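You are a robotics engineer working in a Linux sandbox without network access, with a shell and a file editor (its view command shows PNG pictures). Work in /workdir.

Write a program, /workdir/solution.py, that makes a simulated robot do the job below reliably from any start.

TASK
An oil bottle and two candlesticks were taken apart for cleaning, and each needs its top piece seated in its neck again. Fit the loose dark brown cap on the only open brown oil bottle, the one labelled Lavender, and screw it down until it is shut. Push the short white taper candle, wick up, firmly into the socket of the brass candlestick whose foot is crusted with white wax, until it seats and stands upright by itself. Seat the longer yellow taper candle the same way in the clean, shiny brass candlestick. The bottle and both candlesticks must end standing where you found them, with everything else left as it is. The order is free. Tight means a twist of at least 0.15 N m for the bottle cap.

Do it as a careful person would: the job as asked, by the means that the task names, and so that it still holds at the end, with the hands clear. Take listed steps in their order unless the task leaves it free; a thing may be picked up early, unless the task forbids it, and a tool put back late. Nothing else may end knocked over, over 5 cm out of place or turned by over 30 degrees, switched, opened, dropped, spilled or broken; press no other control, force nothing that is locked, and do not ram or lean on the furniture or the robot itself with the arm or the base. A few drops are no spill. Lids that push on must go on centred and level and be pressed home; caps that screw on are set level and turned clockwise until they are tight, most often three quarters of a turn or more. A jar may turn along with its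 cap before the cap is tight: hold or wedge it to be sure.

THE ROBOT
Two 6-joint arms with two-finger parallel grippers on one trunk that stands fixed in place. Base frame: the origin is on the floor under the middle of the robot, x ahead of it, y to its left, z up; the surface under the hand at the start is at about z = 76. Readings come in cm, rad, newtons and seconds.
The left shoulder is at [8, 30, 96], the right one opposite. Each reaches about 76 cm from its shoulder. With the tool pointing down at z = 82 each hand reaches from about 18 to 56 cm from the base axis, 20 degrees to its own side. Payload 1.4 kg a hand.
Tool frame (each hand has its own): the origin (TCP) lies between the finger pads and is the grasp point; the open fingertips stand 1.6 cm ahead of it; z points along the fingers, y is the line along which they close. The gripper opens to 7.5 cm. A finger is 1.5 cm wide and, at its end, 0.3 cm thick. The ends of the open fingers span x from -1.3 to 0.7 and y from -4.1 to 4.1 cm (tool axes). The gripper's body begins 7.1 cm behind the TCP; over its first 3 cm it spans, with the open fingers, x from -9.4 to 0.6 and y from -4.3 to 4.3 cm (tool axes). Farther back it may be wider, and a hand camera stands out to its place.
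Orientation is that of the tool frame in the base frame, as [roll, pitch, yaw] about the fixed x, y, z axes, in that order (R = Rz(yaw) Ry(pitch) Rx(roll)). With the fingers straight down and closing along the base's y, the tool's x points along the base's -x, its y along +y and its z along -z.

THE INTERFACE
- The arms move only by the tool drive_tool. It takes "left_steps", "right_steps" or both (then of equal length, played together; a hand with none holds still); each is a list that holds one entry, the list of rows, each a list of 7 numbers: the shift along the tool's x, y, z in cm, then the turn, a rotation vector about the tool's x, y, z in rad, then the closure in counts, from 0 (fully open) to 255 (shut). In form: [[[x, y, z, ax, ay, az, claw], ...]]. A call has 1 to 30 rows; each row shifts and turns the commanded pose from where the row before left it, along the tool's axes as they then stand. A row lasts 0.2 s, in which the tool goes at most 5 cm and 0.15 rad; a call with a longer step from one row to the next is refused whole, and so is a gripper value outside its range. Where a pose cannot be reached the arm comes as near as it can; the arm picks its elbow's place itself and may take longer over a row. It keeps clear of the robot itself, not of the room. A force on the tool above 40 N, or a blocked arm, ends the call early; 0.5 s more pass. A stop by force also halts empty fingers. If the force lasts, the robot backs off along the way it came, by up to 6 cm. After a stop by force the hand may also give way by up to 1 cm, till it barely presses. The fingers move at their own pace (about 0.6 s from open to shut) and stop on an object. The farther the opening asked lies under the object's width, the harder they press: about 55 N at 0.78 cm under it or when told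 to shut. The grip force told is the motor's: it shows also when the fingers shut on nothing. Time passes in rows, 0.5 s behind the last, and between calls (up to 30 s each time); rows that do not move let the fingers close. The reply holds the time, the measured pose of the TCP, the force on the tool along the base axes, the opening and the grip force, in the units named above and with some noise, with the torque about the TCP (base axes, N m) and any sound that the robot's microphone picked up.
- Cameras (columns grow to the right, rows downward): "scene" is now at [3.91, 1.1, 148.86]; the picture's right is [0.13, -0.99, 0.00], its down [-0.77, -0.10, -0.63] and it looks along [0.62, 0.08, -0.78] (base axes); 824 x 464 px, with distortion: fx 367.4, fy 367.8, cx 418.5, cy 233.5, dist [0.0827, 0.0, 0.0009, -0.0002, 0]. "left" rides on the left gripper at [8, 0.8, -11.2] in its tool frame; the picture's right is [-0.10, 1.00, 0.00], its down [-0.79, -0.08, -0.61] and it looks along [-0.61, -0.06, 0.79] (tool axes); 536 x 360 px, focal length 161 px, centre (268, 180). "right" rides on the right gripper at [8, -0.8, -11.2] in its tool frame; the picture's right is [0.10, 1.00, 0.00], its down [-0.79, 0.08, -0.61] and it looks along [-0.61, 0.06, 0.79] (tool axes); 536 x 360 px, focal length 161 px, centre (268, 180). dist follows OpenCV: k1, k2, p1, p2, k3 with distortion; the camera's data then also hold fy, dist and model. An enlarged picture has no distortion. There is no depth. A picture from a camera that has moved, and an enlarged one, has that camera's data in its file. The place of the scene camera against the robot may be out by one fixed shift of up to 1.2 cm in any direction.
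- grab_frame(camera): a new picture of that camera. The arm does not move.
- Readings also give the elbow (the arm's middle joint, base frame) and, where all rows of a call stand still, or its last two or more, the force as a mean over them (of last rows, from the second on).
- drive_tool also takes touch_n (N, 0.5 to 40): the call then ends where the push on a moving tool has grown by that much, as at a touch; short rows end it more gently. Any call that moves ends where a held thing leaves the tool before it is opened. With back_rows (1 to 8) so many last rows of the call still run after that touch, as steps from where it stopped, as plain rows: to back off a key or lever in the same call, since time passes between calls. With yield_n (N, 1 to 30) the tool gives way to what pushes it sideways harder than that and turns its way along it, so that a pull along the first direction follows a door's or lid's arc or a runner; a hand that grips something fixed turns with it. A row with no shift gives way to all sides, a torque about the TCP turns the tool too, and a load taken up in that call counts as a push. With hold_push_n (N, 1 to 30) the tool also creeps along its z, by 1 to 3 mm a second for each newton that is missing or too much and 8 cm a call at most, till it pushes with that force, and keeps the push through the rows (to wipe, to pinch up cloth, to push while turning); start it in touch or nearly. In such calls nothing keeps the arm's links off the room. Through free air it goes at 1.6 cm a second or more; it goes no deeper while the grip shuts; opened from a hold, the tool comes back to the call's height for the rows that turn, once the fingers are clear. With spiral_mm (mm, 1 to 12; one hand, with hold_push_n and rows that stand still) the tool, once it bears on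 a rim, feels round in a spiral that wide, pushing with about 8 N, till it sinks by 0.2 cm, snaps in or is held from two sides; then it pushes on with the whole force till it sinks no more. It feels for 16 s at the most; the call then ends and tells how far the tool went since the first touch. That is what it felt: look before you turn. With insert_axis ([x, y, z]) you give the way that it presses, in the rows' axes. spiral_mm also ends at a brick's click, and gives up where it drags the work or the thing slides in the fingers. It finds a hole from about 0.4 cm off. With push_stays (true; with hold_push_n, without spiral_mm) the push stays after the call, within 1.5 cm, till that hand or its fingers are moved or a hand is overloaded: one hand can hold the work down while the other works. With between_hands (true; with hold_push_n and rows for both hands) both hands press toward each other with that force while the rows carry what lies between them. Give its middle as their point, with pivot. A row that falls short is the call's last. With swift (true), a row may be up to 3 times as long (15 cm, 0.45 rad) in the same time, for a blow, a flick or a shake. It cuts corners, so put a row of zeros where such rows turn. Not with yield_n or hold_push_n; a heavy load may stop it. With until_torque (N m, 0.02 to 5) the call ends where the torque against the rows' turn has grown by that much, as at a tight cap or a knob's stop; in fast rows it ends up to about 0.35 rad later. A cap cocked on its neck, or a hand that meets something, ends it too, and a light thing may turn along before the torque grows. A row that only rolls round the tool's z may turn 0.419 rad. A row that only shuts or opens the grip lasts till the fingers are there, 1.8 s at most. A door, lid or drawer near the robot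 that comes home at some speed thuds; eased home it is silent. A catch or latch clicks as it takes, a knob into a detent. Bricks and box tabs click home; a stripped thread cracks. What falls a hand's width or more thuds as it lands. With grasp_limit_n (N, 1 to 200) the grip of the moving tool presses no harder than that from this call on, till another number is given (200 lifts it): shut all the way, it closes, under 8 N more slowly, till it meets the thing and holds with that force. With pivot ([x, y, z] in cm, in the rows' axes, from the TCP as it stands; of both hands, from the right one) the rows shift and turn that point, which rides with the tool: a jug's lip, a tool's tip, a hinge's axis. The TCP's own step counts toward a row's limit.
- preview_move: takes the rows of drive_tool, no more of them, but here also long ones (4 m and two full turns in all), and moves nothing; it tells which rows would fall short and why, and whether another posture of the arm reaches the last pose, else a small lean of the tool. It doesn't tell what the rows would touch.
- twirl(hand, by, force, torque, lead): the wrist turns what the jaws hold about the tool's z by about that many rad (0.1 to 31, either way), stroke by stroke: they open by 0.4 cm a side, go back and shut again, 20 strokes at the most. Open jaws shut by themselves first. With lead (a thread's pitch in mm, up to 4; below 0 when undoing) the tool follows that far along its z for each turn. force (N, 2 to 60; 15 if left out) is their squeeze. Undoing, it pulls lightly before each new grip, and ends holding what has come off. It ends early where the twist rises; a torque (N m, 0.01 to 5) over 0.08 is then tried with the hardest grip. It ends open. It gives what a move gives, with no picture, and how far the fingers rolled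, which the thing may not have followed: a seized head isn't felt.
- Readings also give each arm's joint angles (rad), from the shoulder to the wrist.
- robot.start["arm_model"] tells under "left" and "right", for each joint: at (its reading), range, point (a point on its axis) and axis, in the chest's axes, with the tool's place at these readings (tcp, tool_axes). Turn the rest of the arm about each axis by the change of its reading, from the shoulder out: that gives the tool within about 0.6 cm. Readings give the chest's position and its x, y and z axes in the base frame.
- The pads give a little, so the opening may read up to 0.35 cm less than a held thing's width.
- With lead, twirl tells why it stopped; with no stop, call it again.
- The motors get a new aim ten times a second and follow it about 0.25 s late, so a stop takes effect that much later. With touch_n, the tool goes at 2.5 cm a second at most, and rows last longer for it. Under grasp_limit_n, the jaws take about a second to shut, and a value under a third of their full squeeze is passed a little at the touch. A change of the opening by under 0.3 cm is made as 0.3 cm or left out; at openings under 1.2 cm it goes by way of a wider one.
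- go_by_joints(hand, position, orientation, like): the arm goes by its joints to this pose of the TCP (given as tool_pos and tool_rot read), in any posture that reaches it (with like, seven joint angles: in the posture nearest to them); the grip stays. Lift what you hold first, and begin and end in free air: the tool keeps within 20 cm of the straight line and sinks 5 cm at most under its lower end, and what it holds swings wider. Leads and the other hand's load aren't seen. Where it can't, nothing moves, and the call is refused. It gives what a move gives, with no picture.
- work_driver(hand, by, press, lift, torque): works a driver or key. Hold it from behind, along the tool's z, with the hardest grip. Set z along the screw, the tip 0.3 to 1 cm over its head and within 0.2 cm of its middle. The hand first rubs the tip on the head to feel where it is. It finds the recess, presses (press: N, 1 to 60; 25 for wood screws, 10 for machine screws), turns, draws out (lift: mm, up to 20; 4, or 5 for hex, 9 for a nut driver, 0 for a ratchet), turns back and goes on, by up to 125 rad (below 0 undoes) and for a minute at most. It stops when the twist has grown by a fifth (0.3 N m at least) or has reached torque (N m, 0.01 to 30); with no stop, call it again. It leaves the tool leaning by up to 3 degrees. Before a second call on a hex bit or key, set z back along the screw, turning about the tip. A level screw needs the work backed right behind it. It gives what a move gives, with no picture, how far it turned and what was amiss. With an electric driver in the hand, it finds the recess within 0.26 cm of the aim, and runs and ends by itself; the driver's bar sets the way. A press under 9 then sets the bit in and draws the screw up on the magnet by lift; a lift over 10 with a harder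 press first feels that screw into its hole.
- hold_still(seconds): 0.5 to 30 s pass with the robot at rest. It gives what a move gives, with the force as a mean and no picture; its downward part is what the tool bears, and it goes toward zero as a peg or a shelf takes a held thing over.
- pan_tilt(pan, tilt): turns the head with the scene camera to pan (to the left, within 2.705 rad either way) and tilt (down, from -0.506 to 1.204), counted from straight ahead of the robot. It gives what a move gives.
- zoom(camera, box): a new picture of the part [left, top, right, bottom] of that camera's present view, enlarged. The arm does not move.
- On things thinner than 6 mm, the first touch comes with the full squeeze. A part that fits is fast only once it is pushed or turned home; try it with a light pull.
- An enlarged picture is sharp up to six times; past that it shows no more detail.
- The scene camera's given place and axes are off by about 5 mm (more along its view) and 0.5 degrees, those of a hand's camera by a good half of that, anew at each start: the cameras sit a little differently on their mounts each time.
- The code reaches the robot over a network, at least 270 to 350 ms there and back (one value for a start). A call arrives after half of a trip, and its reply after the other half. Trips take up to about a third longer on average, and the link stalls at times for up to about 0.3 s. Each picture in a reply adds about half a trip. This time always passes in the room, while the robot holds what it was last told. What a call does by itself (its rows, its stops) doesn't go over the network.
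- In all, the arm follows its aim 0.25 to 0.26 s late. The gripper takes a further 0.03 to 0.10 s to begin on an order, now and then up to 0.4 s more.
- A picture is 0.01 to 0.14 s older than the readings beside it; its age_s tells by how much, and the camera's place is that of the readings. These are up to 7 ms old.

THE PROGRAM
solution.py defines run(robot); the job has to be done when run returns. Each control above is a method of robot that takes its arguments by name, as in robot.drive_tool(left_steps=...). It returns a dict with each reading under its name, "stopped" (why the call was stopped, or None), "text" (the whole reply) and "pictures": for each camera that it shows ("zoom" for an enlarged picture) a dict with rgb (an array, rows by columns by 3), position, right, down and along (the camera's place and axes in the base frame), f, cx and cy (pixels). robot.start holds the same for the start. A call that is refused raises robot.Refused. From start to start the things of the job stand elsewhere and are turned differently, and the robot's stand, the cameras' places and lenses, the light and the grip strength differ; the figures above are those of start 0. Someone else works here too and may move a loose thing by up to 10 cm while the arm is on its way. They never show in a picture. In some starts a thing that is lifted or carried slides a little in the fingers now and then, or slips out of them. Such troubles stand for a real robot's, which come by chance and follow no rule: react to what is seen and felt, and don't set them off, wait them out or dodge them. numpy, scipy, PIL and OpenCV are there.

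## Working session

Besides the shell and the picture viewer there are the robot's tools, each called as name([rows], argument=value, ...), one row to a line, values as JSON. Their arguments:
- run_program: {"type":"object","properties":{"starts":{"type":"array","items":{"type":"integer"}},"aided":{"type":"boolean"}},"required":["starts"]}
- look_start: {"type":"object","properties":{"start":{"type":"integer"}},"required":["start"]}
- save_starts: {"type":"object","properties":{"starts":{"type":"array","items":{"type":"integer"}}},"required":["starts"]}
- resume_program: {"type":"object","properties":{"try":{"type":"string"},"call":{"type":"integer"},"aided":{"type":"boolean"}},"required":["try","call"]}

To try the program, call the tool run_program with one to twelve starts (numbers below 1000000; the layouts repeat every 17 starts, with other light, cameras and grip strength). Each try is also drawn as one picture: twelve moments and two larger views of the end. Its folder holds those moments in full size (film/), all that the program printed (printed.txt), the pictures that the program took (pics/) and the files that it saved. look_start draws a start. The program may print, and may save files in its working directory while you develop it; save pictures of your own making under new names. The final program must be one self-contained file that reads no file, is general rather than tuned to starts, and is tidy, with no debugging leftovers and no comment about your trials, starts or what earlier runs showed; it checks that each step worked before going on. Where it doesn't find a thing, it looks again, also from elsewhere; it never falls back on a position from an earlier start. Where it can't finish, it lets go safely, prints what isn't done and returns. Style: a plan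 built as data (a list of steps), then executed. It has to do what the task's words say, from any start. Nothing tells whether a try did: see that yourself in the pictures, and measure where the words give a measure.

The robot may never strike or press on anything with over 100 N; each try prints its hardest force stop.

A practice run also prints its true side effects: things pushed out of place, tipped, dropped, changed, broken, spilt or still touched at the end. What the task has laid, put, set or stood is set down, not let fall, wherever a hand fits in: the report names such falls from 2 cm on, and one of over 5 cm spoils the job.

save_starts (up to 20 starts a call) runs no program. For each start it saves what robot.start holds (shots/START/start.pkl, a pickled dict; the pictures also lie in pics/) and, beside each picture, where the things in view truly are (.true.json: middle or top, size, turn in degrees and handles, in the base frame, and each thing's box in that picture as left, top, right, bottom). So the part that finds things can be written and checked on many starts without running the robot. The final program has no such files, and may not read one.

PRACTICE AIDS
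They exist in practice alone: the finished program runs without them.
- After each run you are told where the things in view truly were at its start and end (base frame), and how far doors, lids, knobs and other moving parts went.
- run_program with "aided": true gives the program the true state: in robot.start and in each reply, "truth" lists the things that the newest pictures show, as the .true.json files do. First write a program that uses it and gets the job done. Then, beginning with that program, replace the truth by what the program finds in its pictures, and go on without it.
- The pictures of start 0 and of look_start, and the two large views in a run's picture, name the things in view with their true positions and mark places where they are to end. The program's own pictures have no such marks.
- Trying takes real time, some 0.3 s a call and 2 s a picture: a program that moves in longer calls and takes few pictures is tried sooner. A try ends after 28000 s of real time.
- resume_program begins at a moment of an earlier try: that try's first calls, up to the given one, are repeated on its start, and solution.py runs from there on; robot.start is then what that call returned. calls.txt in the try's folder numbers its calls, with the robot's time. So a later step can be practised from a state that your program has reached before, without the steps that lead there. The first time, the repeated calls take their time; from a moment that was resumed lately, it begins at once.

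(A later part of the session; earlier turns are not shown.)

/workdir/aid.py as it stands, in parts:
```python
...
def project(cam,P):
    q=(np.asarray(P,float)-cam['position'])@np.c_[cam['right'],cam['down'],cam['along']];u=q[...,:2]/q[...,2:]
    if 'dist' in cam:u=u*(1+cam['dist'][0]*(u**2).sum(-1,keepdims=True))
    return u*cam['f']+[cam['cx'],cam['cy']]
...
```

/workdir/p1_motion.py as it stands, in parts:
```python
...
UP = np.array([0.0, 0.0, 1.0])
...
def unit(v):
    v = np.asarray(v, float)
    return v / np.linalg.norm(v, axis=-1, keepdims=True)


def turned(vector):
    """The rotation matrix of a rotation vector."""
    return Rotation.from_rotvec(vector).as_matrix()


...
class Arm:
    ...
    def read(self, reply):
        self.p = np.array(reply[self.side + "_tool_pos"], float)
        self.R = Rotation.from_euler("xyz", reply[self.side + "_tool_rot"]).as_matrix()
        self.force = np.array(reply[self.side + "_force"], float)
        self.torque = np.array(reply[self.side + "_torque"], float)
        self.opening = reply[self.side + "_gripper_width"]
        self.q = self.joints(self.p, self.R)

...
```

View /workdir/view/m.png

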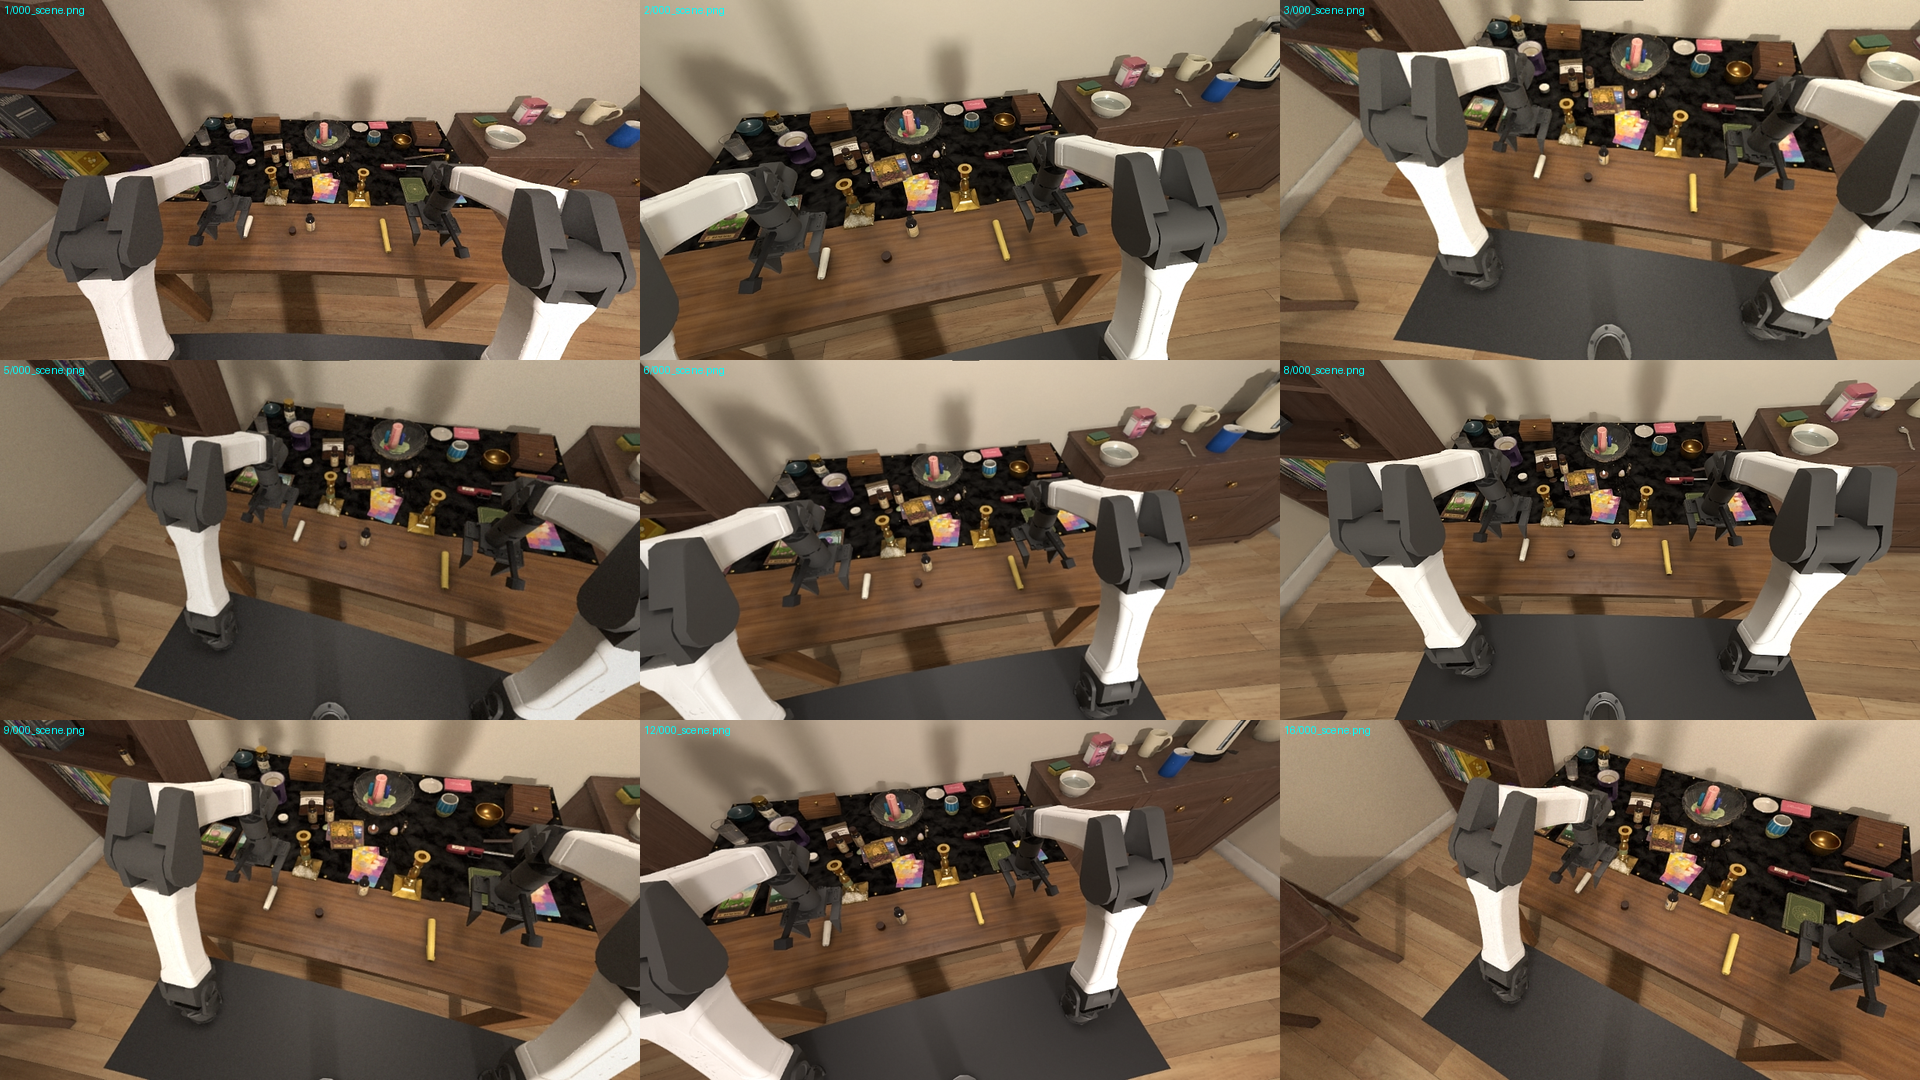

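```bash
cd /workdir && cat > p2_vision.py <<'EOF'


# ---------------------------------------------------------------- the things

TABLE = 76.0

# Bounds on red, green over red, and blue over red.
COLOURS = {
    "white": ((105, 300), (0.84, 1.05), (0.66, 1.00)),
    "yellow": ((105, 300), (0.76, 0.95), (0.25, 0.58)),
    "brass": ((70, 300), (0.62, 0.90), (0.10, 0.55)),
    "label": ((55, 240), (0.70, 0.88), (0.30, 0.60)),
    "glass": ((-20, 80), (0.60, 1.10), (0.60, 1.20)),
    "brown": ((22, 110), (0.50, 0.86), (0.52, 0.90)),
}


class Shape:
    """A solid of revolution.

    profile: (height, radius) from the foot up; rings: circles that show as edges;
    paint: (from, to, colour); sides: the heights between which its outline is of use.
    """

    def __init__(self, profile, rings, paint, sides=(0, np.inf)):
        self.h, self.r = np.array(profile, float).T
        self.height = self.h[-1]
        self.rings, self.paint, self.sides = rings, paint, sides

    def radius(self, h):
        return np.interp(h, self.h, self.r, left=0, right=0)

    def hides(self, foot, axis, points, eye):
        """Which of the points lie behind this solid."""
        reach = np.geomspace(0.15, 15, 28)[:, None]
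        probes = points[:, None] + reach * unit(eye - points)[:, None] - foot
        h = probes @ axis
        out = np.sqrt(np.maximum((probes ** 2).sum(-1) - h ** 2, 0))
        return (out < self.radius(h) - 0.03).any(1)

    def outline(self, foot, axis, eye, step):
        """Points on the edges that the eye sees, and the edges' directions there."""
        rise = (eye - foot) @ axis
        toward = eye - foot - rise * axis
        far, front = np.linalg.norm(toward), unit(toward)
        aside = np.cross(axis, front)
        h = np.arange(self.sides[0] + 0.15, min(self.sides[1], self.height) - 0.1, step)
        r, slope = self.radius(h), (self.radius(h + 0.04) - self.radius(h - 0.04)) / 0.08
        cosine = (r + slope * (rise - h)) / far
        h, r, slope, cosine = (v[np.abs(cosine) < 0.97, None] for v in (h, r, slope, cosine))
        points, tangents = [], []
        for sign in (-1, 1):
            out = cosine * front + sign * np.sqrt(1 - cosine ** 2) * aside
            points.append(foot + h * axis + r * out)
            tangents.append(np.cross(out - slope * axis, points[-1] - eye))
        for h, r in self.rings:
            angle = np.linspace(0, 2 * np.pi, int(5 * r / step) + 4, endpoint=False)[:, None]
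            out = np.cos(angle) * front + np.sin(angle) * aside
            points.append(foot + h * axis + r * out)
            tangents.append(np.cross(axis, out))
        points, tangents = np.vstack(points), unit(np.vstack(tangents))
        seen = ~self.hides(foot, axis, points, eye)
        return points[seen], tangents[seen]

    def spots(self, foot, axis, eye):
        """For each colour, points on the side that faces the eye."""
        front = unit(eye - foot - (eye - foot) @ axis * axis)
        outs = [turned(angle * axis) @ front for angle in (-0.5, 0, 0.5)]
        return [(colour, np.array([foot + h * axis + self.radius(h) * out
                                   for h in np.linspace(low, high, 5) for out in outs]))
                for low, high, colour in self.paint]


def taper(length, colour):
    return Shape([(0, 1.03), (length, 0.88)], [(0, 1.0), (length, 0.86)],
                 [(0.5, length - 0.5, colour)])


BOTTLE = Shape([(0, 1.55), (0.2, 1.7), (5.2, 1.7), (5.6, 1.6), (6.0, 1.3), (6.3, 1.0), (8, 1.0)],
               [(0.35, 1.7), (4.7, 1.7), (8, 0.98)], [(0.8, 4.2, "label"), (5.2, 7.7, "glass")])
CAP = Shape([(0, 1.35), (0.35, 1.35), (0.4, 1.3), (2.2, 1.3)],
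            [(0, 1.35), (0.35, 1.35), (2.17, 1.27)], [(0.8, 2.1, "brown")])
CANDLESTICK = Shape([(0, 4.5), (1, 4.5), (3, 1.8), (6, 1.4), (9, 1.6), (11.5, 0.9), (12.5, 1.3),
                     (13.2, 1.45), (15.5, 1.45), (15.6, 2.2), (15.8, 2.2)],
                    [(15.8, 2.2), (15.8, 1.15)], [(13.5, 15.8, "brass")], sides=(6, 15.4))


class Thing:
    """Where a thing is: its foot and axis, kept in the hand's axes while it is held."""

    def __init__(self, name, shape):
        self.name, self.shape = name, shape
        self.holder = self.where = None

    def frame(self):
        return (self.holder.p, self.holder.R) if self.holder else (np.zeros(3), np.eye(3))

    def place(self, foot, axis):
        p, R = self.frame()
        self.where = (foot - p) @ R, axis @ R

    @property
    def axis(self):
        return self.frame()[1] @ self.where[1]

    def at(self, height):
        p, R = self.frame()
        return p + R @ (self.where[0] + height * self.where[1])

    @property
    def middle(self):
        return self.at(self.shape.height / 2)

    def pass_to(self, holder):
        foot, axis = self.at(0), self.axis
        self.holder = holder
        self.place(foot, axis)


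# ---------------------------------------------------------------- seeing

class Picture:
    """A camera picture, in which shapes are searched for and fitted by their edges."""

    def __init__(self, data):
        self.eye = np.array(data["position"], float)
        self.axes = np.c_[data["right"], data["down"], data["along"]]
        self.f, self.centre = data["f"], np.array([data["cx"], data["cy"]])
        self.bulge = data["dist"][0] if "dist" in data else 0.0
        self.rgb = cv2.GaussianBlur(np.asarray(data["rgb"], np.float32), (0, 0), 0.9)
        self.size = np.array(self.rgb.shape[1::-1])
        self.fields, self.tints = {}, {}

    def project(self, points):
        v = (points - self.eye) @ self.axes
        v = v[..., :2] / np.maximum(v[..., 2:], 0.5)
        return v * (1 + self.bulge * (v ** 2).sum(-1, keepdims=True)) * self.f + self.centre

    def ray(self, pixel):
        return self.axes @ np.r_[(pixel - self.centre) / self.f, 1]

    def scale(self, point):
        """Pixels for a centimetre at that point."""
        return self.f / ((point - self.eye) @ self.axes[:, 2])

    def inside(self, pixels):
        return ((pixels > 2) & (pixels < self.size - 3)).all(-1)

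    def reduced(self, shrink):
        return cv2.GaussianBlur(self.rgb, (0, 0), 0.45 * shrink)[::shrink, ::shrink]

    def field(self, shrink):
        """Edge strength (up to one) and doubled direction, as complex numbers."""
        if shrink not in self.fields:
            gy, gx = np.gradient(np.log(self.reduced(shrink) + 12), axis=(0, 1))
            doubled = ((gx + 1j * gy) ** 2).sum(-1)
            floor = 6 * np.median(np.abs(doubled)) + 1e-3
            self.fields[shrink] = (doubled / (np.abs(doubled) + floor)).astype(np.complex64)
        return self.fields[shrink]

    def tint(self, colour):
        """How well each pixel has this colour."""
        if colour not in self.tints:
            red, green, blue = np.moveaxis(self.rgb + 1, -1, 0)
            fits = 1
            for value, (low, high), soft in zip((red, green / red, blue / red), COLOURS[colour],
                                                (25, 0.05, 0.08)):
                fits = fits * np.clip(np.minimum(value - low, high - value) / soft + 0.5, 0, 1)
            self.tints[colour] = fits
        return self.tints[colour]

    def edges(self, shape, foot, axis, step, others=()):
        """The shape's visible edge points, their pixels, and their normals in the picture."""
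        points, tangents = shape.outline(foot, axis, self.eye, step)
        pixels = self.project(points)
        along = unit(self.project(points + 0.01 * tangents) - pixels + 1e-9)
        seen = self.inside(pixels)
        for other in others:
            seen &= ~other.shape.hides(other.at(0), other.axis, points, self.eye)
        return points[seen], pixels[seen], along[seen, ::-1] * [1, -1]

    def scan(self, shape, foot, axis, reach, grain, others=()):
        """The best match among shifts across the picture: its score and its shift in pixels."""
        scale = self.scale(foot + axis * shape.height / 2)
        shrink = max(1, int(round(grain * scale)))
        n = int(reach * scale / shrink)

        def windows(image, pixels):
            padded = np.pad(image, n + 1)
            u, v = np.rint(np.clip(pixels, 0, self.size - 1) / shrink).astype(int).T + 1
            view = np.lib.stride_tricks.sliding_window_view(padded, (2 * n + 1,) * 2)
            return view[np.minimum(v, len(view) - 1), np.minimum(u, view.shape[1] - 1)]

        _, pixels, normals = self.edges(shape, foot, axis, 0.35, others)
        if len(pixels) < 8:
            return -1, np.zeros(2)
        facing = ((normals @ [1, -1j]) ** 2).astype(np.complex64)
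        score = np.tensordot(facing, windows(self.field(shrink), pixels), 1).real / len(pixels)
        score *= 0.4 + 0.6 * np.mean(
            [windows(self.tint(colour)[::shrink, ::shrink], self.project(points)).mean(0)
             for colour, points in shape.spots(foot, axis, self.eye)], 0)
        v, u = np.unravel_index(score.argmax(), score.shape)
        return score.max(), (np.array([u, v]) - n) * shrink

    def offsets(self, pixels, normals, span):
        """How far along each normal the nearest clear edge lies, and how clear it is."""
        t = np.arange(-2 * span - 2, 2 * span + 3) * 0.75
        line = pixels[:, None] + t[:, None] * normals[:, None]
        aside = (normals[:, ::-1] * [1, -1])[:, None]
        colour = sum(cv2.remap(self.rgb, (line + k * aside).astype(np.float32), None,
                               cv2.INTER_LINEAR, borderMode=cv2.BORDER_REPLICATE)
                     for k in (-2, 0, 2)) / 3
        slope = np.linalg.norm(colour[:, 2:] - colour[:, :-2], axis=-1)
        before, here, after = slope[:, :-2], slope[:, 1:-1], slope[:, 2:]
        contrast = here / (colour[:, 2:-2].mean(-1) + 25)
        clear = contrast ** 2 / (contrast ** 2 + 0.08 ** 2) * (here >= np.maximum(before, after))
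        found = t[2:-2] + 0.375 * (after - before) / np.maximum(2 * here - before - after, 1e-3)
        best = (clear * np.exp(-0.5 * (t[2:-2] / span) ** 2)).argmax(1)
        rows = np.arange(len(pixels))
        return np.clip(found[rows, best], t[0], t[-1]), clear[rows, best]

    def fit(self, shape, start, expected, doubt, others=()):
        """Draws the shape onto the picture's edges; gives its score, foot and axis.

        doubt: how far it may be from the expected pose, in shifts and turns about x, y, z.
        """
        (foot, axis), half = start, shape.height / 2
        for span in (6, 6, 4, 4, 3, 3, 2, 2):
            points, pixels, normals = self.edges(shape, foot, axis, 0.15, others)
            if len(points) < 20:
                return 0, foot, axis
            offset, clear = self.offsets(pixels, normals, span)
            middle = foot + half * axis
            moves = [*np.eye(3), *(np.cross(a, points - middle) for a in np.eye(3))]
            J = np.array([((self.project(points + 1e-3 * move) - pixels) * normals).sum(1)
                          for move in moves]).T / 1e-3
            astray = np.r_[middle - expected[0] - half * expected[1], np.cross(expected[1], axis)]
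            step = np.zeros(6)
            for _ in range(4):
                weight = 0.1 * clear / (1 + ((offset - J @ step) / (0.4 * span)) ** 2) ** 2
                step = np.linalg.solve((J.T * weight) @ J + np.diag(1 / doubt ** 2),
                                       (J.T * weight) @ offset - astray / doubt ** 2)
            axis = turned(step[3:]) @ axis
            foot = middle + step[:3] - half * axis
        return self.rate(shape, foot, axis, others), foot, axis

    def rate(self, shape, foot, axis, others=()):
        """How well the picture bears out this pose, from 0 to 1."""
        _, pixels, normals = self.edges(shape, foot, axis, 0.15, others)
        if len(pixels) < 20:
            return 0
        u, v = np.rint(pixels).astype(int).T
        edges = (self.field(1)[v, u] * (normals @ [1, -1j]) ** 2).real.mean()
        return edges * (0.4 + 0.6 * np.mean([self.share(colour, points) for colour, points
                                             in shape.spots(foot, axis, self.eye)]))

    def share(self, colour, points):
        """The share of these points that shows the colour."""
        u, v = np.rint(np.clip(self.project(points), 0, self.size - 1)).astype(int).T
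        return self.tint(colour)[v, u].mean()

    def locate(self, shape, foot, axis, doubt, others=()):
        """Finds a shape near its expected pose; gives its score, foot and axis."""
        half = shape.height / 2
        middle = foot + half * axis
        sight = unit(middle - self.eye)
        reach, tilt = 2 * doubt[:3].max(), 2 * doubt[3:].max()
        trials = []
        for depth in spread(reach, 0.07 * np.linalg.norm(middle - self.eye)):
            for angle in spread(tilt, 0.25 / half):
                centre, leaning = middle + depth * sight, turned(angle * sight) @ axis
                score, shift = self.scan(shape, centre - half * leaning, leaning, reach, 0.12,
                                         others)
                centre = centre + self.axes[:, :2] @ shift / self.scale(centre)
                trials.append((score, centre - half * leaning, leaning))
        trials.sort(key=lambda trial: -trial[0])
        return max((self.fit(shape, trial[1:], (foot, axis), doubt, others)
                    for trial in trials[:4]), key=lambda fitted: fitted[0])


def spread(reach, step):
    """Evenly spaced values around zero."""
    n = int(reach / step + 0.5)
    return np.arange(-n, n + 1) * step
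EOF
cat > v.py <<'EOF'
# offline helpers for the vision
import json,time,glob,os,sys
exec(open('/workdir/p1_motion.py').read()+open('/workdir/p2_vision.py').read())
np.set_printoptions(precision=2,suppress=True,linewidth=190)
def load(path):
    d=json.load(open(path.replace('.png','.json')));d['rgb']=cv2.imread(path)[...,::-1];P=Picture(d);P.raw=d['rgb'];P.path=path;return P
def draw(P,items,k=2,im=None):
    if im is None:im=cv2.resize(P.raw[...,::-1].copy(),None,fx=k,fy=k,interpolation=cv2.INTER_CUBIC)
    for shape,foot,axis,col in items:
        _,px,n=P.edges(shape,np.array(foot,float),np.array(axis,float),.15)
        for u in px:cv2.circle(im,tuple(np.rint(((u+.5)*k-.5)*8).astype(int).tolist()),8,col,-1,cv2.LINE_AA,3)
    return im
def sheet(ims,cols,path,w=None):
    w=w or ims[0].shape[1];ims=[cv2.resize(i,(w,int(i.shape[0]*w/i.shape[1])),interpolation=cv2.INTER_AREA) for i in ims];h=max(i.shape[0] for i in ims)
    S=np.zeros((h*((len(ims)+cols-1)//cols),w*cols,3),np.uint8)
    for k,i in enumerate(ims):S[k//cols*h:k//cols*h+i.shape[0],k%cols*w:k%cols*w+w]=i
    cv2.imwrite(path,S)
def label(im,t):cv2.putText(im,t,(8,26),0,.8,(0,255,255),2);return im
EOF
cat > /tmp/a.py <<'EOF'
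from v import *
D='runs/018_start10/pics/%03d_zoom.png';ims=[]
for n,sh,c in ((5,BOTTLE,[42.1,-7.8,80]),(7,BOTTLE,[42.1,-7.8,80]),(25,BOTTLE,[35.6,16.1,90.6]),(28,BOTTLE,[35.6,16.1,90.6]),(48,CAP,[39,8,77.1]),(67,BOTTLE,[35.7,16,90.6])):
    P=load(D%n);t=time.time();foot=np.array(c)-UP*sh.height/2
    s,f,a=P.locate(sh,foot,UP,np.array([1,1,1,.06,.06,.06]));print(n,round(s,2),f-foot,np.degrees(a[:2]),round(time.time()-t,2))
    im=draw(P,[(sh,f,a,(0,255,0))]);ims.append(im[:,220:850])
sheet(ims,3,'view/m.png')
EOF
PYTHONPATH=. python3 /tmp/a.py
```

```text
Traceback (most recent call last):
  File "/tmp/a.py", line 1, in <module>
    from v import *
  File "/workdir/v.py", line 3, in <module>
    exec(open('/workdir/p1_motion.py').read()+open('/workdir/p2_vision.py').read())
    ~~~~^^^^^^^^^^^^^^^^^^^^^^^^^^^^^^^^^^^^^^^^^^^^^^^^^^^^^^^^^^^^^^^^^^^^^^^^^^^
  File "<string>", line 5, in <module>
ModuleNotFoundError: No module named 'cv2'
```

View /workdir/view/m.png

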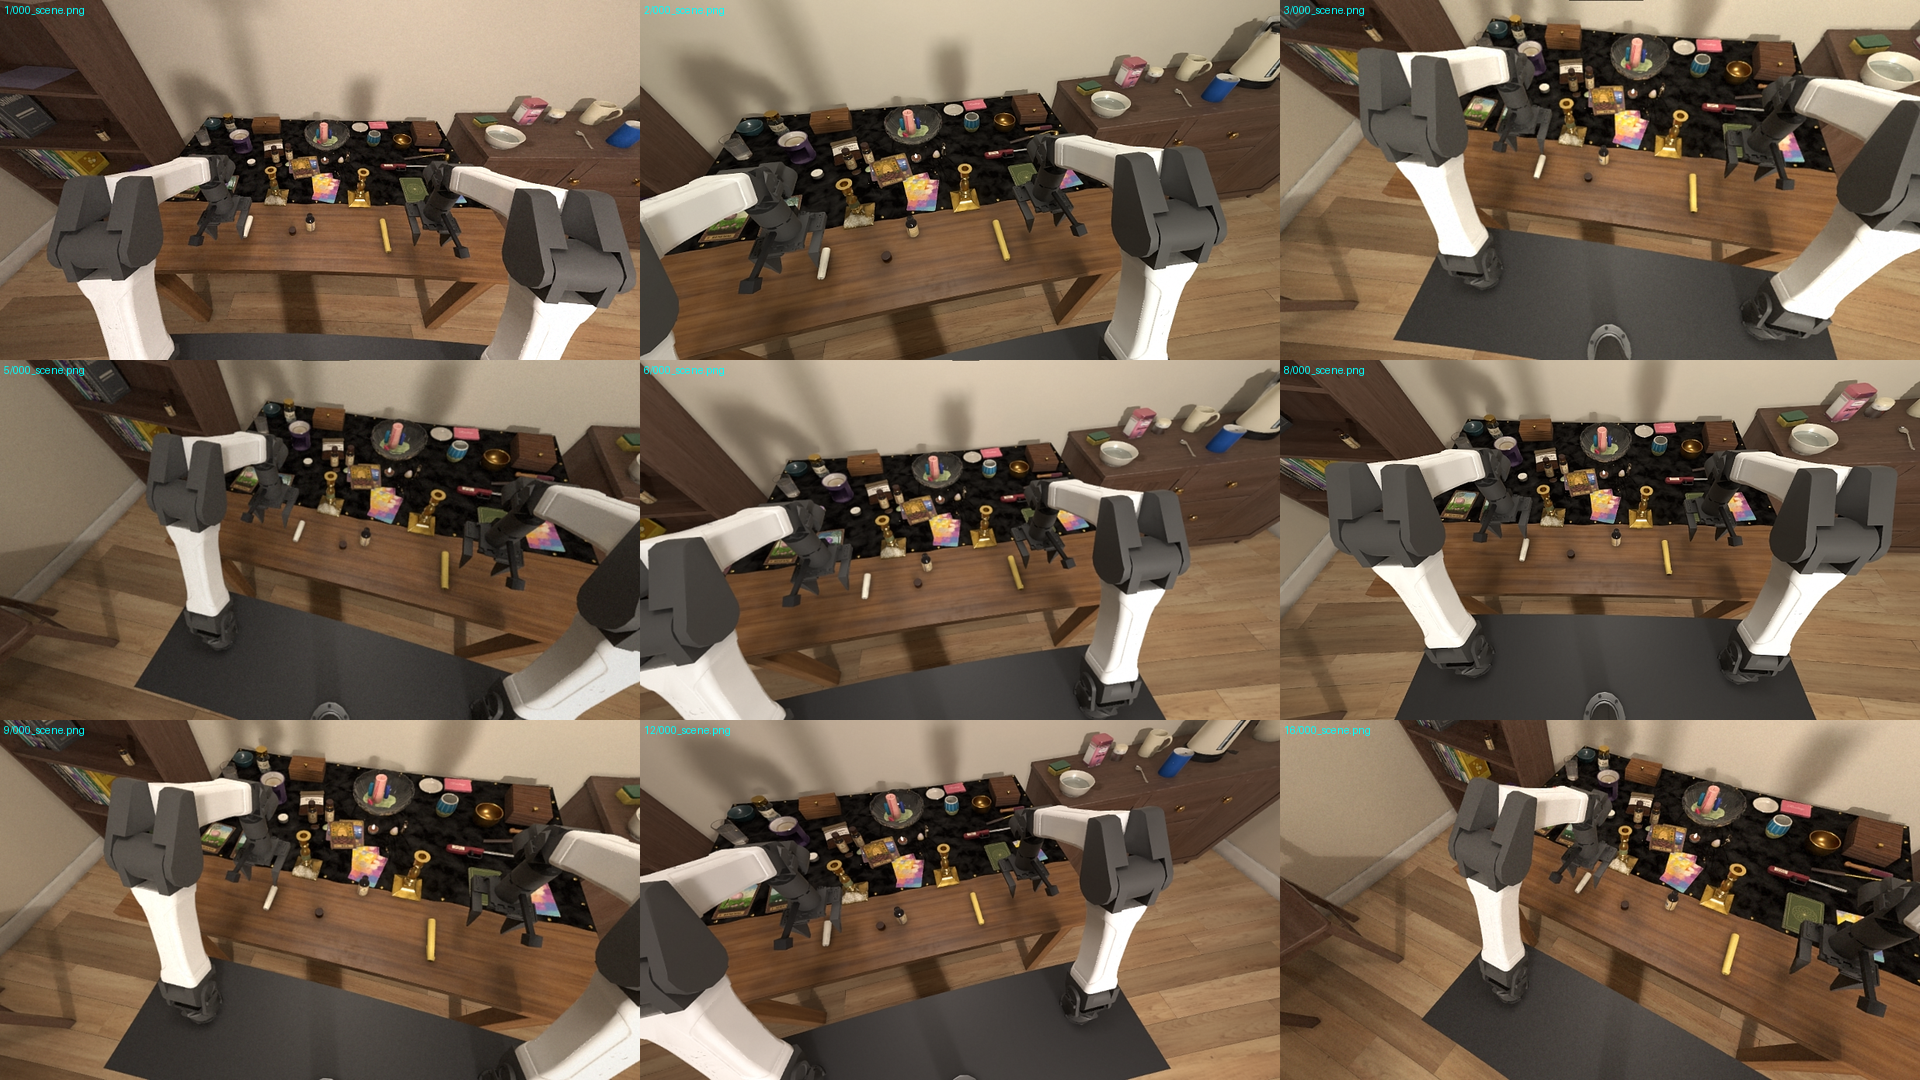

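```bash
cd /workdir && cp /tmp/a.py a.py && python3 a.py
```

```text
5 0.71 [ 0.84 -0.51 -0.9 ] [-1.81 -0.07] 0.48
7 0.66 [ 1.18 -0.4  -0.74] [-1.99 -0.27] 0.3
25 0.49 [-0.14 -0.22  0.23] [1.26 0.21] 0.2
28 0.53 [ 0.14 -0.02  0.32] [ 0.59 -0.94] 0.33
48 0.32 [ 0.07 -0.05 -0.24] [-0.66  0.74] 0.27
67 0.67 [ 0.27 -0.27 -0.69] [-0.19  1.68] 0.31
```

View /workdir/view/m.png

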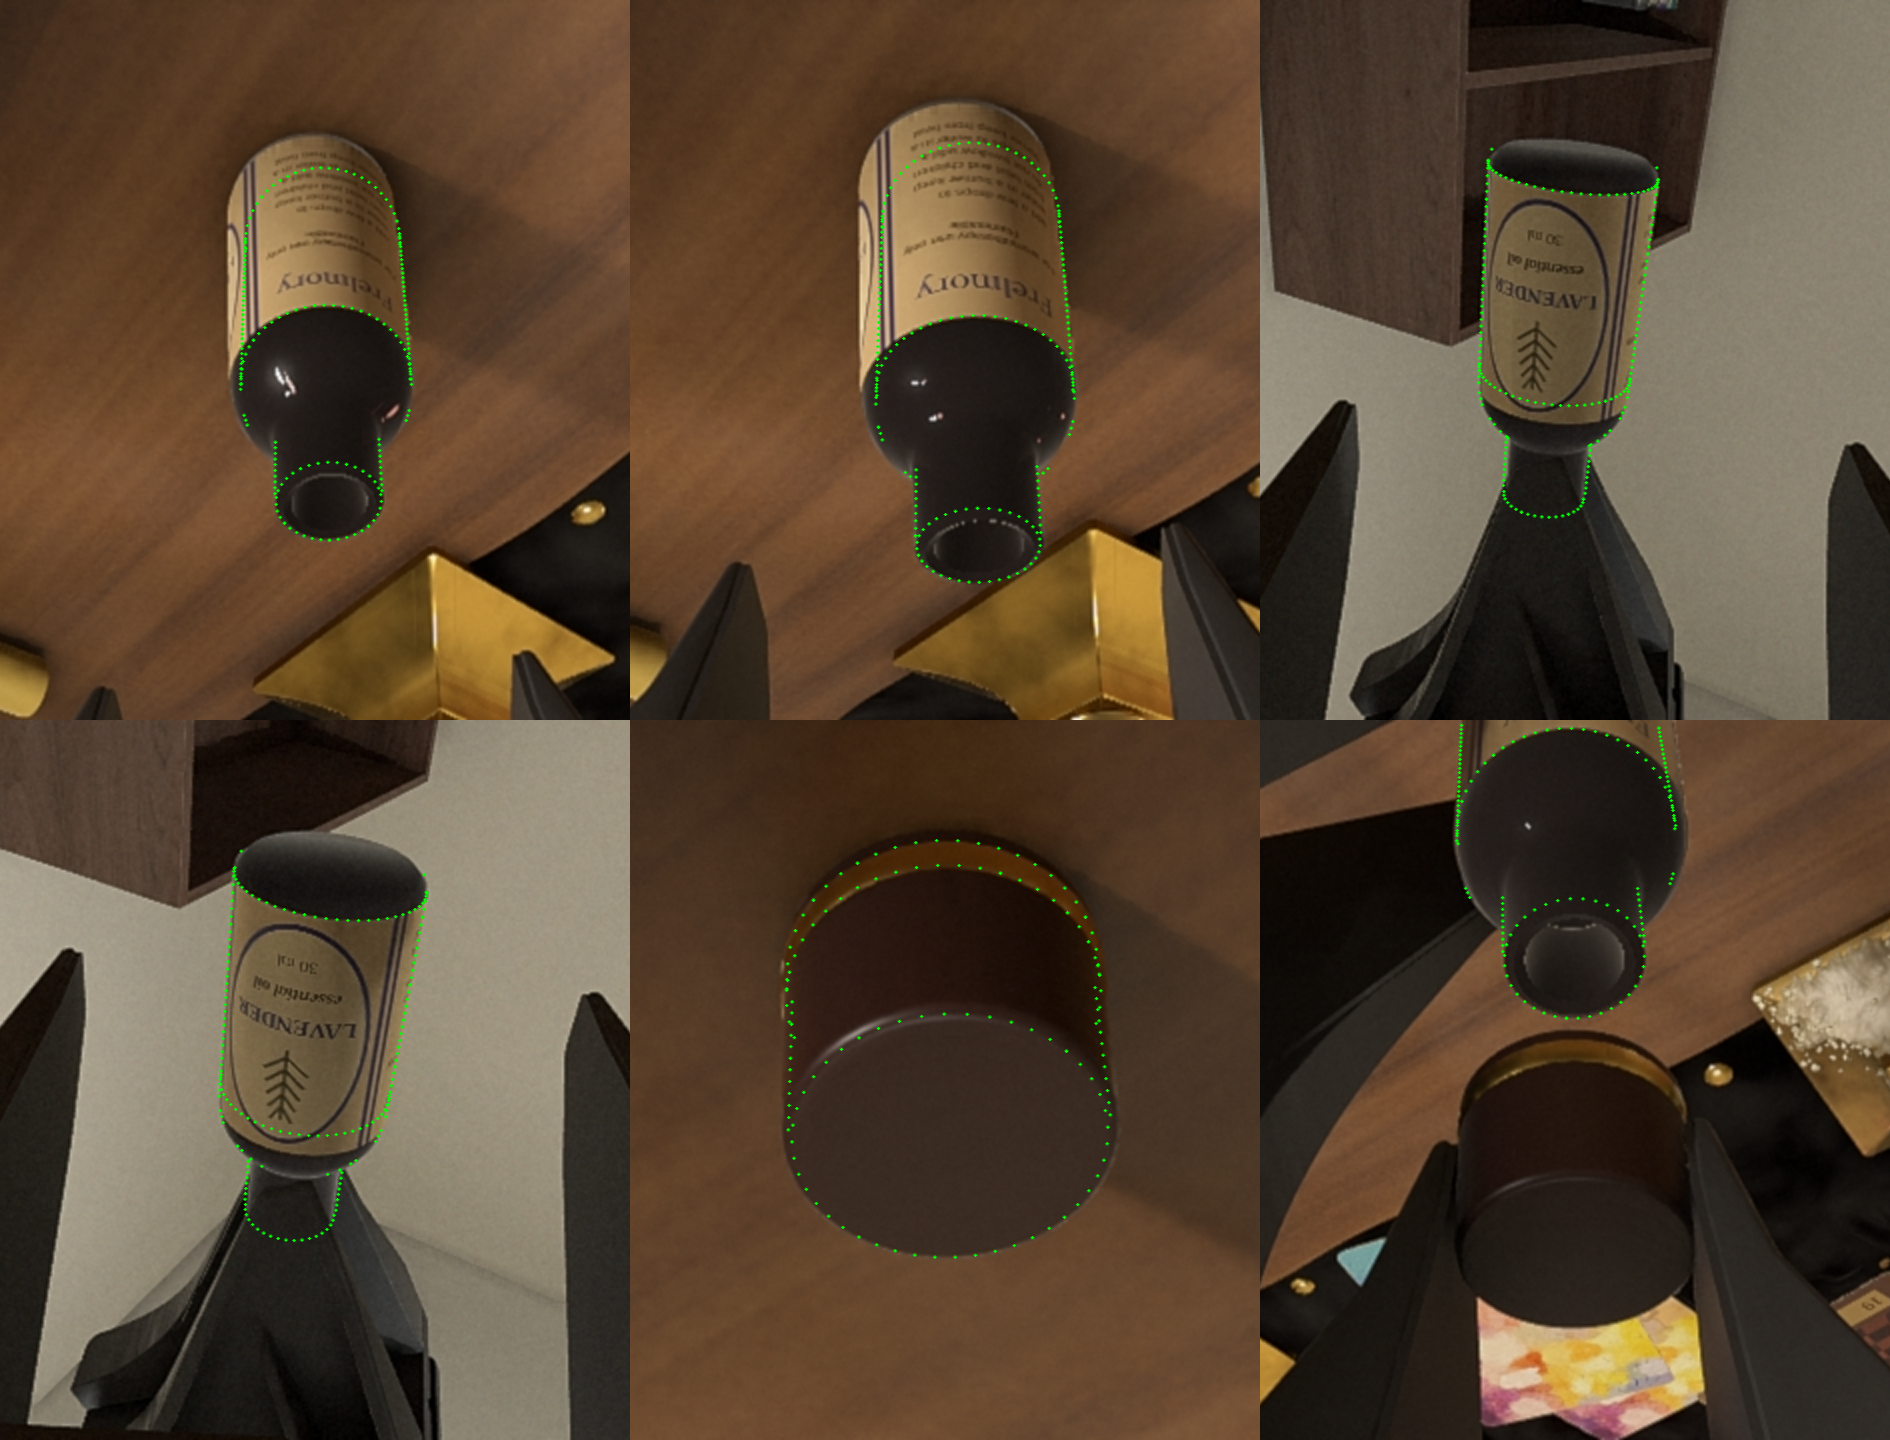

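```bash
cd /workdir && cat >> v.py <<'EOF'
def tight(P,sh,f,a,others=()):
    _,px,n=P.edges(sh,f,a,.15,others);o,c=P.offsets(px,n,3);return np.mean(c*(np.exp(-o**2/2/.8**2)+.5*np.exp(-o**2/2/2.5**2)))/1.5
def calibrate(make,par,views,steps,doubt=np.array([1,1,1,.06,.06,.06])):
    """views: list of [P,foot0,axis0]"""
    sh=make(**par);poses=[P.locate(sh,f,a,doubt)[1:] for P,f,a in views]
    def ev(par):
        sh=make(**par);new=[P.fit(sh,po,(f,a),doubt)[1:] for (P,f,a),po in zip(views,poses)]
        return np.mean([tight(v[0],sh,*po) for v,po in zip(views,new)]),new
    best,poses=ev(par)
    for k in (1,.5,.25):
        for name,st in steps.items():
            for sg in (1,-1):
                moved=False
                while True:
                    p2=dict(par);p2[name]=round(par[name]+sg*k*st,3);s,new=ev(p2)
                    if s<=best:break
                    best,poses,par,moved=s,new,p2,True
                if moved:break
        print(round(best,3),par,flush=True)
    return par,poses
EOF
for r in 017_start2 017_start3 017_start7 018_start3; do echo $r; ls runs/$r/pics | grep zoom.png | tr '\n' ' '; echo; grep -E "^(at neck|offer|at cap|over)" runs/$r/printed.txt | cut -c1-150; done
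```

```text
017_start2
005_zoom.png 007_zoom.png 014_zoom.png 023_zoom.png 024_zoom.png 026_zoom.png 033_zoom.png 034_zoom.png 039_zoom.png 043_zoom.png 050_zoom.png 064_zoom.png 065_zoom.png 066_zoom.png 070_zoom.png 071_zoom.png 072_zoom.png 
at neck C [51.32  5.34 83.23] 5.5 H [ 39.42 -30.24  88.47] 7.5 lav[51.3, 5.2, 80.0] y54 t0 bot[44.0, 13.0, 77.1] y-90 t0 
offer C [35.19 16.4  93.84] 1.78 H [ 39.42 -30.23  88.47] 7.5 lav[34.8, 16.6, 90.0] y52 t3 bot[44.0, 13.0, 77.1] y-90 t0 
at cap C [43.86 13.04 78.11] 4.99 H [35.9  -4.06 98.76] 3.3 lav[35.5, -3.3, 101.6] y40 t5 bot[44.0, 13.0, 77.1] y-90 t0 
over C [34.04 17.07 99.03] 2.62 H [34.71 16.03 87.42] 3.26 lav[34.0, 17.0, 89.9] y59 t5 bot[34.1, 16.8, 98.0] y-95 t1 
over C [33.92 17.27 97.23] 2.62 H [34.73 16.03 87.42] 3.26 lav[34.0, 17.0, 89.9] y59 t5 bot[34.0, 17.0, 96.2] y-94 t1 
over C [33.91 17.23 96.45] 2.62 H [34.74 16.03 87.41] 3.26 lav[34.1, 17.0, 89.8] y59 t5 bot[34.0, 17.1, 95.4] y-94 t2 
017_start3
005_zoom.png 007_zoom.png 011_zoom.png 022_zoom.png 023_zoom.png 025_zoom.png 035_zoom.png 036_zoom.png 042_zoom.png 045_zoom.png 052_zoom.png 065_zoom.png 066_zoom.png 067_zoom.png 073_zoom.png 074_zoom.png 075_zoom.png 
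at neck C [46.86  9.07 83.27] 5.49 H [ 39.71 -30.29  88.46] 7.5 lav[46.9, 9.0, 80.0] y117 t0 bot[39.0, 13.0, 77.1] y-90 t0 
offer C [35.19 16.44 93.79] 1.83 H [ 39.71 -30.28  88.46] 7.5 lav[35.3, 16.4, 89.6] y120 t3 bot[39.0, 13.0, 77.1] y-90 t0 
at cap C [39.01 13.07 78.21] 5.01 H [35.68 -4.07 98.4 ] 3.3 lav[35.9, -3.4, 101.5] y104 t2 bot[39.0, 13.0, 77.1] y-90 t0 
over C [35.46 16.48 98.31] 2.58 H [35.05 15.95 87.06] 3.3 lav[35.2, 16.5, 89.7] y119 t2 bot[35.2, 16.7, 97.6] y-99 t6 
over C [35.48 16.35 96.59] 2.58 H [35.07 16.   87.12] 3.3 lav[35.3, 16.5, 89.8] y119 t2 bot[35.3, 16.6, 95.8] y-99 t6 
over C [35.47 16.3  96.26] 2.58 H [35.07 16.   87.15] 3.3 lav[35.3, 16.5, 89.8] y119 t2 bot[35.3, 16.6, 95.5] y-99 t6 
017_start7
005_zoom.png 007_zoom.png 014_zoom.png 025_zoom.png 026_zoom.png 028_zoom.png 036_zoom.png 037_zoom.png 042_zoom.png 046_zoom.png 050_zoom.png 063_zoom.png 064_zoom.png 065_zoom.png 071_zoom.png 072_zoom.png 073_zoom.png 
at neck C [60.16  8.4  83.3 ] 5.5 H [ 39.9  -30.28  88.43] 7.5 lav[60.1, 8.3, 80.0] y-8 t0 bot[49.0, 13.0, 77.1] y-90 t0 
offer C [35.16 16.48 93.67] 1.8 H [ 39.9  -30.28  88.43] 7.5 lav[34.7, 16.9, 90.0] y-13 t2 bot[49.0, 13.0, 77.1] y-90 t0 
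at cap C [48.95 12.96 78.2 ] 5.0 H [35.82 -4.05 98.34] 3.24 lav[36.9, -3.8, 101.2] y-29 t1 bot[49.0, 13.0, 77.1] y-90 t0 
over C [35.74 16.24 99.18] 2.6 H [34.48 16.37 87.41] 3.24 lav[35.6, 16.3, 90.0] y-14 t2 bot[35.7, 16.4, 98.1] y-99 t0 
over C [35.69 16.13 97.47] 2.6 H [34.51 16.41 87.47] 3.24 lav[35.6, 16.3, 90.1] y-14 t2 bot[35.6, 16.3, 96.4] y-99 t0 
over C [35.68 16.11 96.66] 2.6 H [34.53 16.42 87.51] 3.24 lav[35.7, 16.3, 90.1] y-14 t2 bot[35.6, 16.3, 95.5] y-99 t0 
018_start3
005_zoom.png 007_zoom.png 015_zoom.png 025_zoom.png 026_zoom.png 028_zoom.png 038_zoom.png 039_zoom.png 045_zoom.png 048_zoom.png 052_zoom.png 066_zoom.png 067_zoom.png 068_zoom.png 071_zoom.png 072_zoom.png 073_zoom.png 
at neck C [46.93  8.92 83.97] 5.49 H [ 39.71 -30.29  88.46] 7.5 lav[46.9, 9.0, 80.0] y117 t0 bot[39.0, 13.0, 77.1] y-90 t0 
offer C [35.17 16.45 94.21] 1.8 H [ 39.71 -30.29  88.46] 7.5 lav[35.1, 16.5, 89.9] y119 t1 bot[39.0, 13.0, 77.1] y-90 t0 
at cap C [39.   13.04 78.17] 5.01 H [35.83 -4.05 98.51] 3.3 lav[36.0, -3.4, 101.5] y104 t2 bot[39.0, 13.0, 77.1] y-90 t0 
over C [35.4  16.31 98.67] 2.58 H [34.91 15.99 87.36] 3.3 lav[35.1, 16.5, 89.8] y118 t2 bot[35.1, 16.6, 97.8] y-96 t5 
over C [35.48 16.23 97.01] 2.58 H [34.92 16.01 87.39] 3.3 lav[35.1, 16.5, 89.9] y118 t2 bot[35.2, 16.5, 96.1] y-96 t4 
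over C [35.39 16.25 96.48] 2.58 H [34.95 16.06 87.4 ] 3.3 lav[35.2, 16.5, 89.9] y118 t2 bot[35.1, 16.5, 95.6] y-97 t4 
```

```bash
cd /workdir && cat > a.py <<'EOF'
from v import *
R={'018_start10':([5,7,14,25,28,45,48,54,67,75],[42.1,-7.8,80],[35.6,16.1,90.6],[39,8,77.1],[35.7,16,90.6],[35.6,15.9,98.6]),
'017_start2':([5,7,14,23,26,39,43,50,64,70],[51.3,5.2,80],[34.8,16.6,90],[44,13,77.1],[34,17,89.9],[34.1,16.8,98]),
'017_start7':([5,7,14,25,28,42,46,50,63,71],[60.1,8.3,80],[34.7,16.9,90],[49,13,77.1],[35.6,16.3,90],[35.7,16.4,98.1]),
'018_start3':([5,7,15,25,28,45,48,52,66,71],[46.9,9,80],[35.1,16.5,89.9],[39,13,77.1],[35.1,16.5,89.8],[35.1,16.6,97.8])}
VB=[];VC=[]
for r,(n,b0,b1,c0,b2,c2) in R.items():
    L=lambda k:load(f'runs/{r}/pics/{n[k]:03d}_zoom.png')
    for k,c in ((1,b0),(2,b0),(4,b1),(8,b2)):VB.append([L(k),np.array(c)-4*UP,UP])
    for k,c in ((5,c0),(6,c0),(8,c2)):VC.append([L(k),np.array(c)-1.1*UP,UP])
def bottle(l0,l1,rn,rt,h1,r2,r3,r4,h5,ri):
    return Shape([(0,1.5),(.25,1.7),(h1,1.7),(h1+.3,r2),(h1+.6,r3),(h1+.85,r4),(h5,rn),(7.9,rn),(8,rt)],[(l0,1.7),(l1,1.7),(8,rt),(8,ri)],[(0.8, 4.2, "label"), (5.4, 7.7, "glass")])
def cap(b0,b1,rb,r,rt,ht,r0):
    return Shape([(0,r0),(b0,rb),(b1,rb),(b1+.03,r),(2.1,r),(2.2,rt)],[(0,r0),(b0,rb),(b1,rb),(ht,rt)],[(0.8, 2.1, "brown")])
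if sys.argv[1]=='b':
    par,poses=calibrate(bottle,dict(l0=.35,l1=5.15,rn=.92,rt=.9,h1=5.3,r2=1.62,r3=1.4,r4=1.1,h5=6.4,ri=.68),VB,dict(l0=.08,l1=.08,rn=.03,rt=.03,h1=.1,r2=.05,r3=.06,r4=.06,h5=.1,ri=.04));sh=bottle(**par);V=VB
else:
    par,poses=calibrate(cap,dict(b0=.2,b1=.5,rb=1.35,r=1.32,rt=1.28,ht=2.18,r0=1.32),VC,dict(b0=.04,b1=.04,r=.02,rt=.02,ht=.04,r0=.02));sh=cap(**par);V=VC
ims=[]
for (P,f0,a0),(f,a) in zip(V,poses):
    print(P.path[5:28],round(P.rate(sh,f,a),2),f+a*sh.height/2-f0-a0*sh.height/2,np.degrees(a[:2]));ims.append(draw(P,[(sh,f,a,(0,255,0))])[:,300:780])
sheet(ims[:8],4,f'view/m{sys.argv[1]}.png')
EOF
python3 a.py b > /tmp/b.txt & python3 a.py c; wait; cat /tmp/b.txt
```

```text
0.673 {'b0': 0.16, 'b1': 0.54, 'rb': 1.35, 'r': 1.32, 'rt': 1.3, 'ht': 2.14, 'r0': 1.34}
0.685 {'b0': 0.16, 'b1': 0.54, 'rb': 1.35, 'r': 1.32, 'rt': 1.32, 'ht': 2.14, 'r0': 1.34}
0.691 {'b0': 0.17, 'b1': 0.55, 'rb': 1.35, 'r': 1.32, 'rt': 1.33, 'ht': 2.15, 'r0': 1.34}
018_start10/pics/045_zo 0.38 [-0.09  0.09 -0.14] [ 0.85 -0.55]
018_start10/pics/048_zo 0.27 [-0.07  0.07  0.21] [-3.13  2.16]
018_start10/pics/067_zo 0.32 [ 0.61 -0.18  1.04] [-1.03 -0.98]
017_start2/pics/039_zoo 0.39 [-0.57 -0.02 -0.28] [2.81 1.24]
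017_start2/pics/043_zoo 0.34 [-0.39  0.26 -0.15] [1.93 1.77]
017_start2/pics/064_zoo 0.38 [-0.22  0.36 -0.12] [1.66 0.53]
017_start7/pics/042_zoo 0.39 [ 0.2  -0.82 -0.2 ] [0.02 0.05]
017_start7/pics/046_zoo 0.43 [ 0.11 -0.81 -0.08] [0.05 0.62]
017_start7/pics/063_zoo 0.43 [ 0.07 -0.63 -0.13] [-0.19  0.26]
018_start3/pics/045_zoo 0.34 [-0.39 -0.64  0.24] [-0.95 -0.19]
018_start3/pics/048_zoo 0.35 [-0.51 -0.58  0.34] [-1.29  0.61]
018_start3/pics/066_zoo 0.35 [-0.36 -0.36  0.23] [-2.48  1.6 ]
0.712 {'l0': 0.43, 'l1': 5.23, 'rn': 0.89, 'rt': 0.93, 'h1': 5.3, 'r2': 1.57, 'r3': 1.4, 'r4': 1.1, 'h5': 6.4, 'ri': 0.68}
0.715 {'l0': 0.47, 'l1': 5.23, 'rn': 0.89, 'rt': 0.93, 'h1': 5.3, 'r2': 1.57, 'r3': 1.4, 'r4': 1.1, 'h5': 6.35, 'ri': 0.66}
0.716 {'l0': 0.47, 'l1': 5.23, 'rn': 0.904, 'rt': 0.93, 'h1': 5.3, 'r2': 1.57, 'r3': 1.4, 'r4': 1.1, 'h5': 6.35, 'ri': 0.66}
018_start10/pics/007_zo 0.71 [0.04 0.53 0.15] [ 0.72 -0.3 ]
018_start10/pics/014_zo 0.74 [0.03 0.12 0.2 ] [ 0.54 -0.98]
018_start10/pics/028_zo 0.58 [ 0.18 -0.11  0.24] [ 0.37 -1.82]
018_start10/pics/067_zo 0.71 [-0.28  0.32  0.11] [ 0.65 -0.41]
017_start2/pics/007_zoo 0.69 [-0.66  0.4  -0.15] [3.24 1.64]
017_start2/pics/014_zoo 0.63 [-0.55  0.45 -0.04] [ 1.54 -0.91]
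017_start2/pics/026_zoo 0.68 [ 0.7  -0.45 -1.41] [ 3.11 -2.91]
017_start2/pics/064_zoo 0.43 [-0.66  0.08 -0.11] [-2.17  2.44]
017_start7/pics/007_zoo 0.62 [-0.09 -0.49  0.32] [-0.21  1.81]
017_start7/pics/014_zoo 0.59 [-0.1  -0.33  0.33] [-0.57  1.09]
017_start7/pics/028_zoo 0.57 [-1.44  0.58  1.76] [-2.57 -3.42]
017_start7/pics/063_zoo 0.58 [-0.1  -0.64  0.11] [-0.87  0.34]
018_start3/pics/007_zoo 0.69 [-0.64 -0.43  0.58] [-1.35 -0.07]
018_start3/pics/015_zoo 0.63 [-0.42 -0.4   0.57] [-1.33  0.22]
018_start3/pics/028_zoo 0.65 [-0.28  0.12  0.31] [ 2.67 -2.8 ]
018_start3/pics/066_zoo 0.67 [-0.32 -0.37  0.36] [-1.47  1.67]
```

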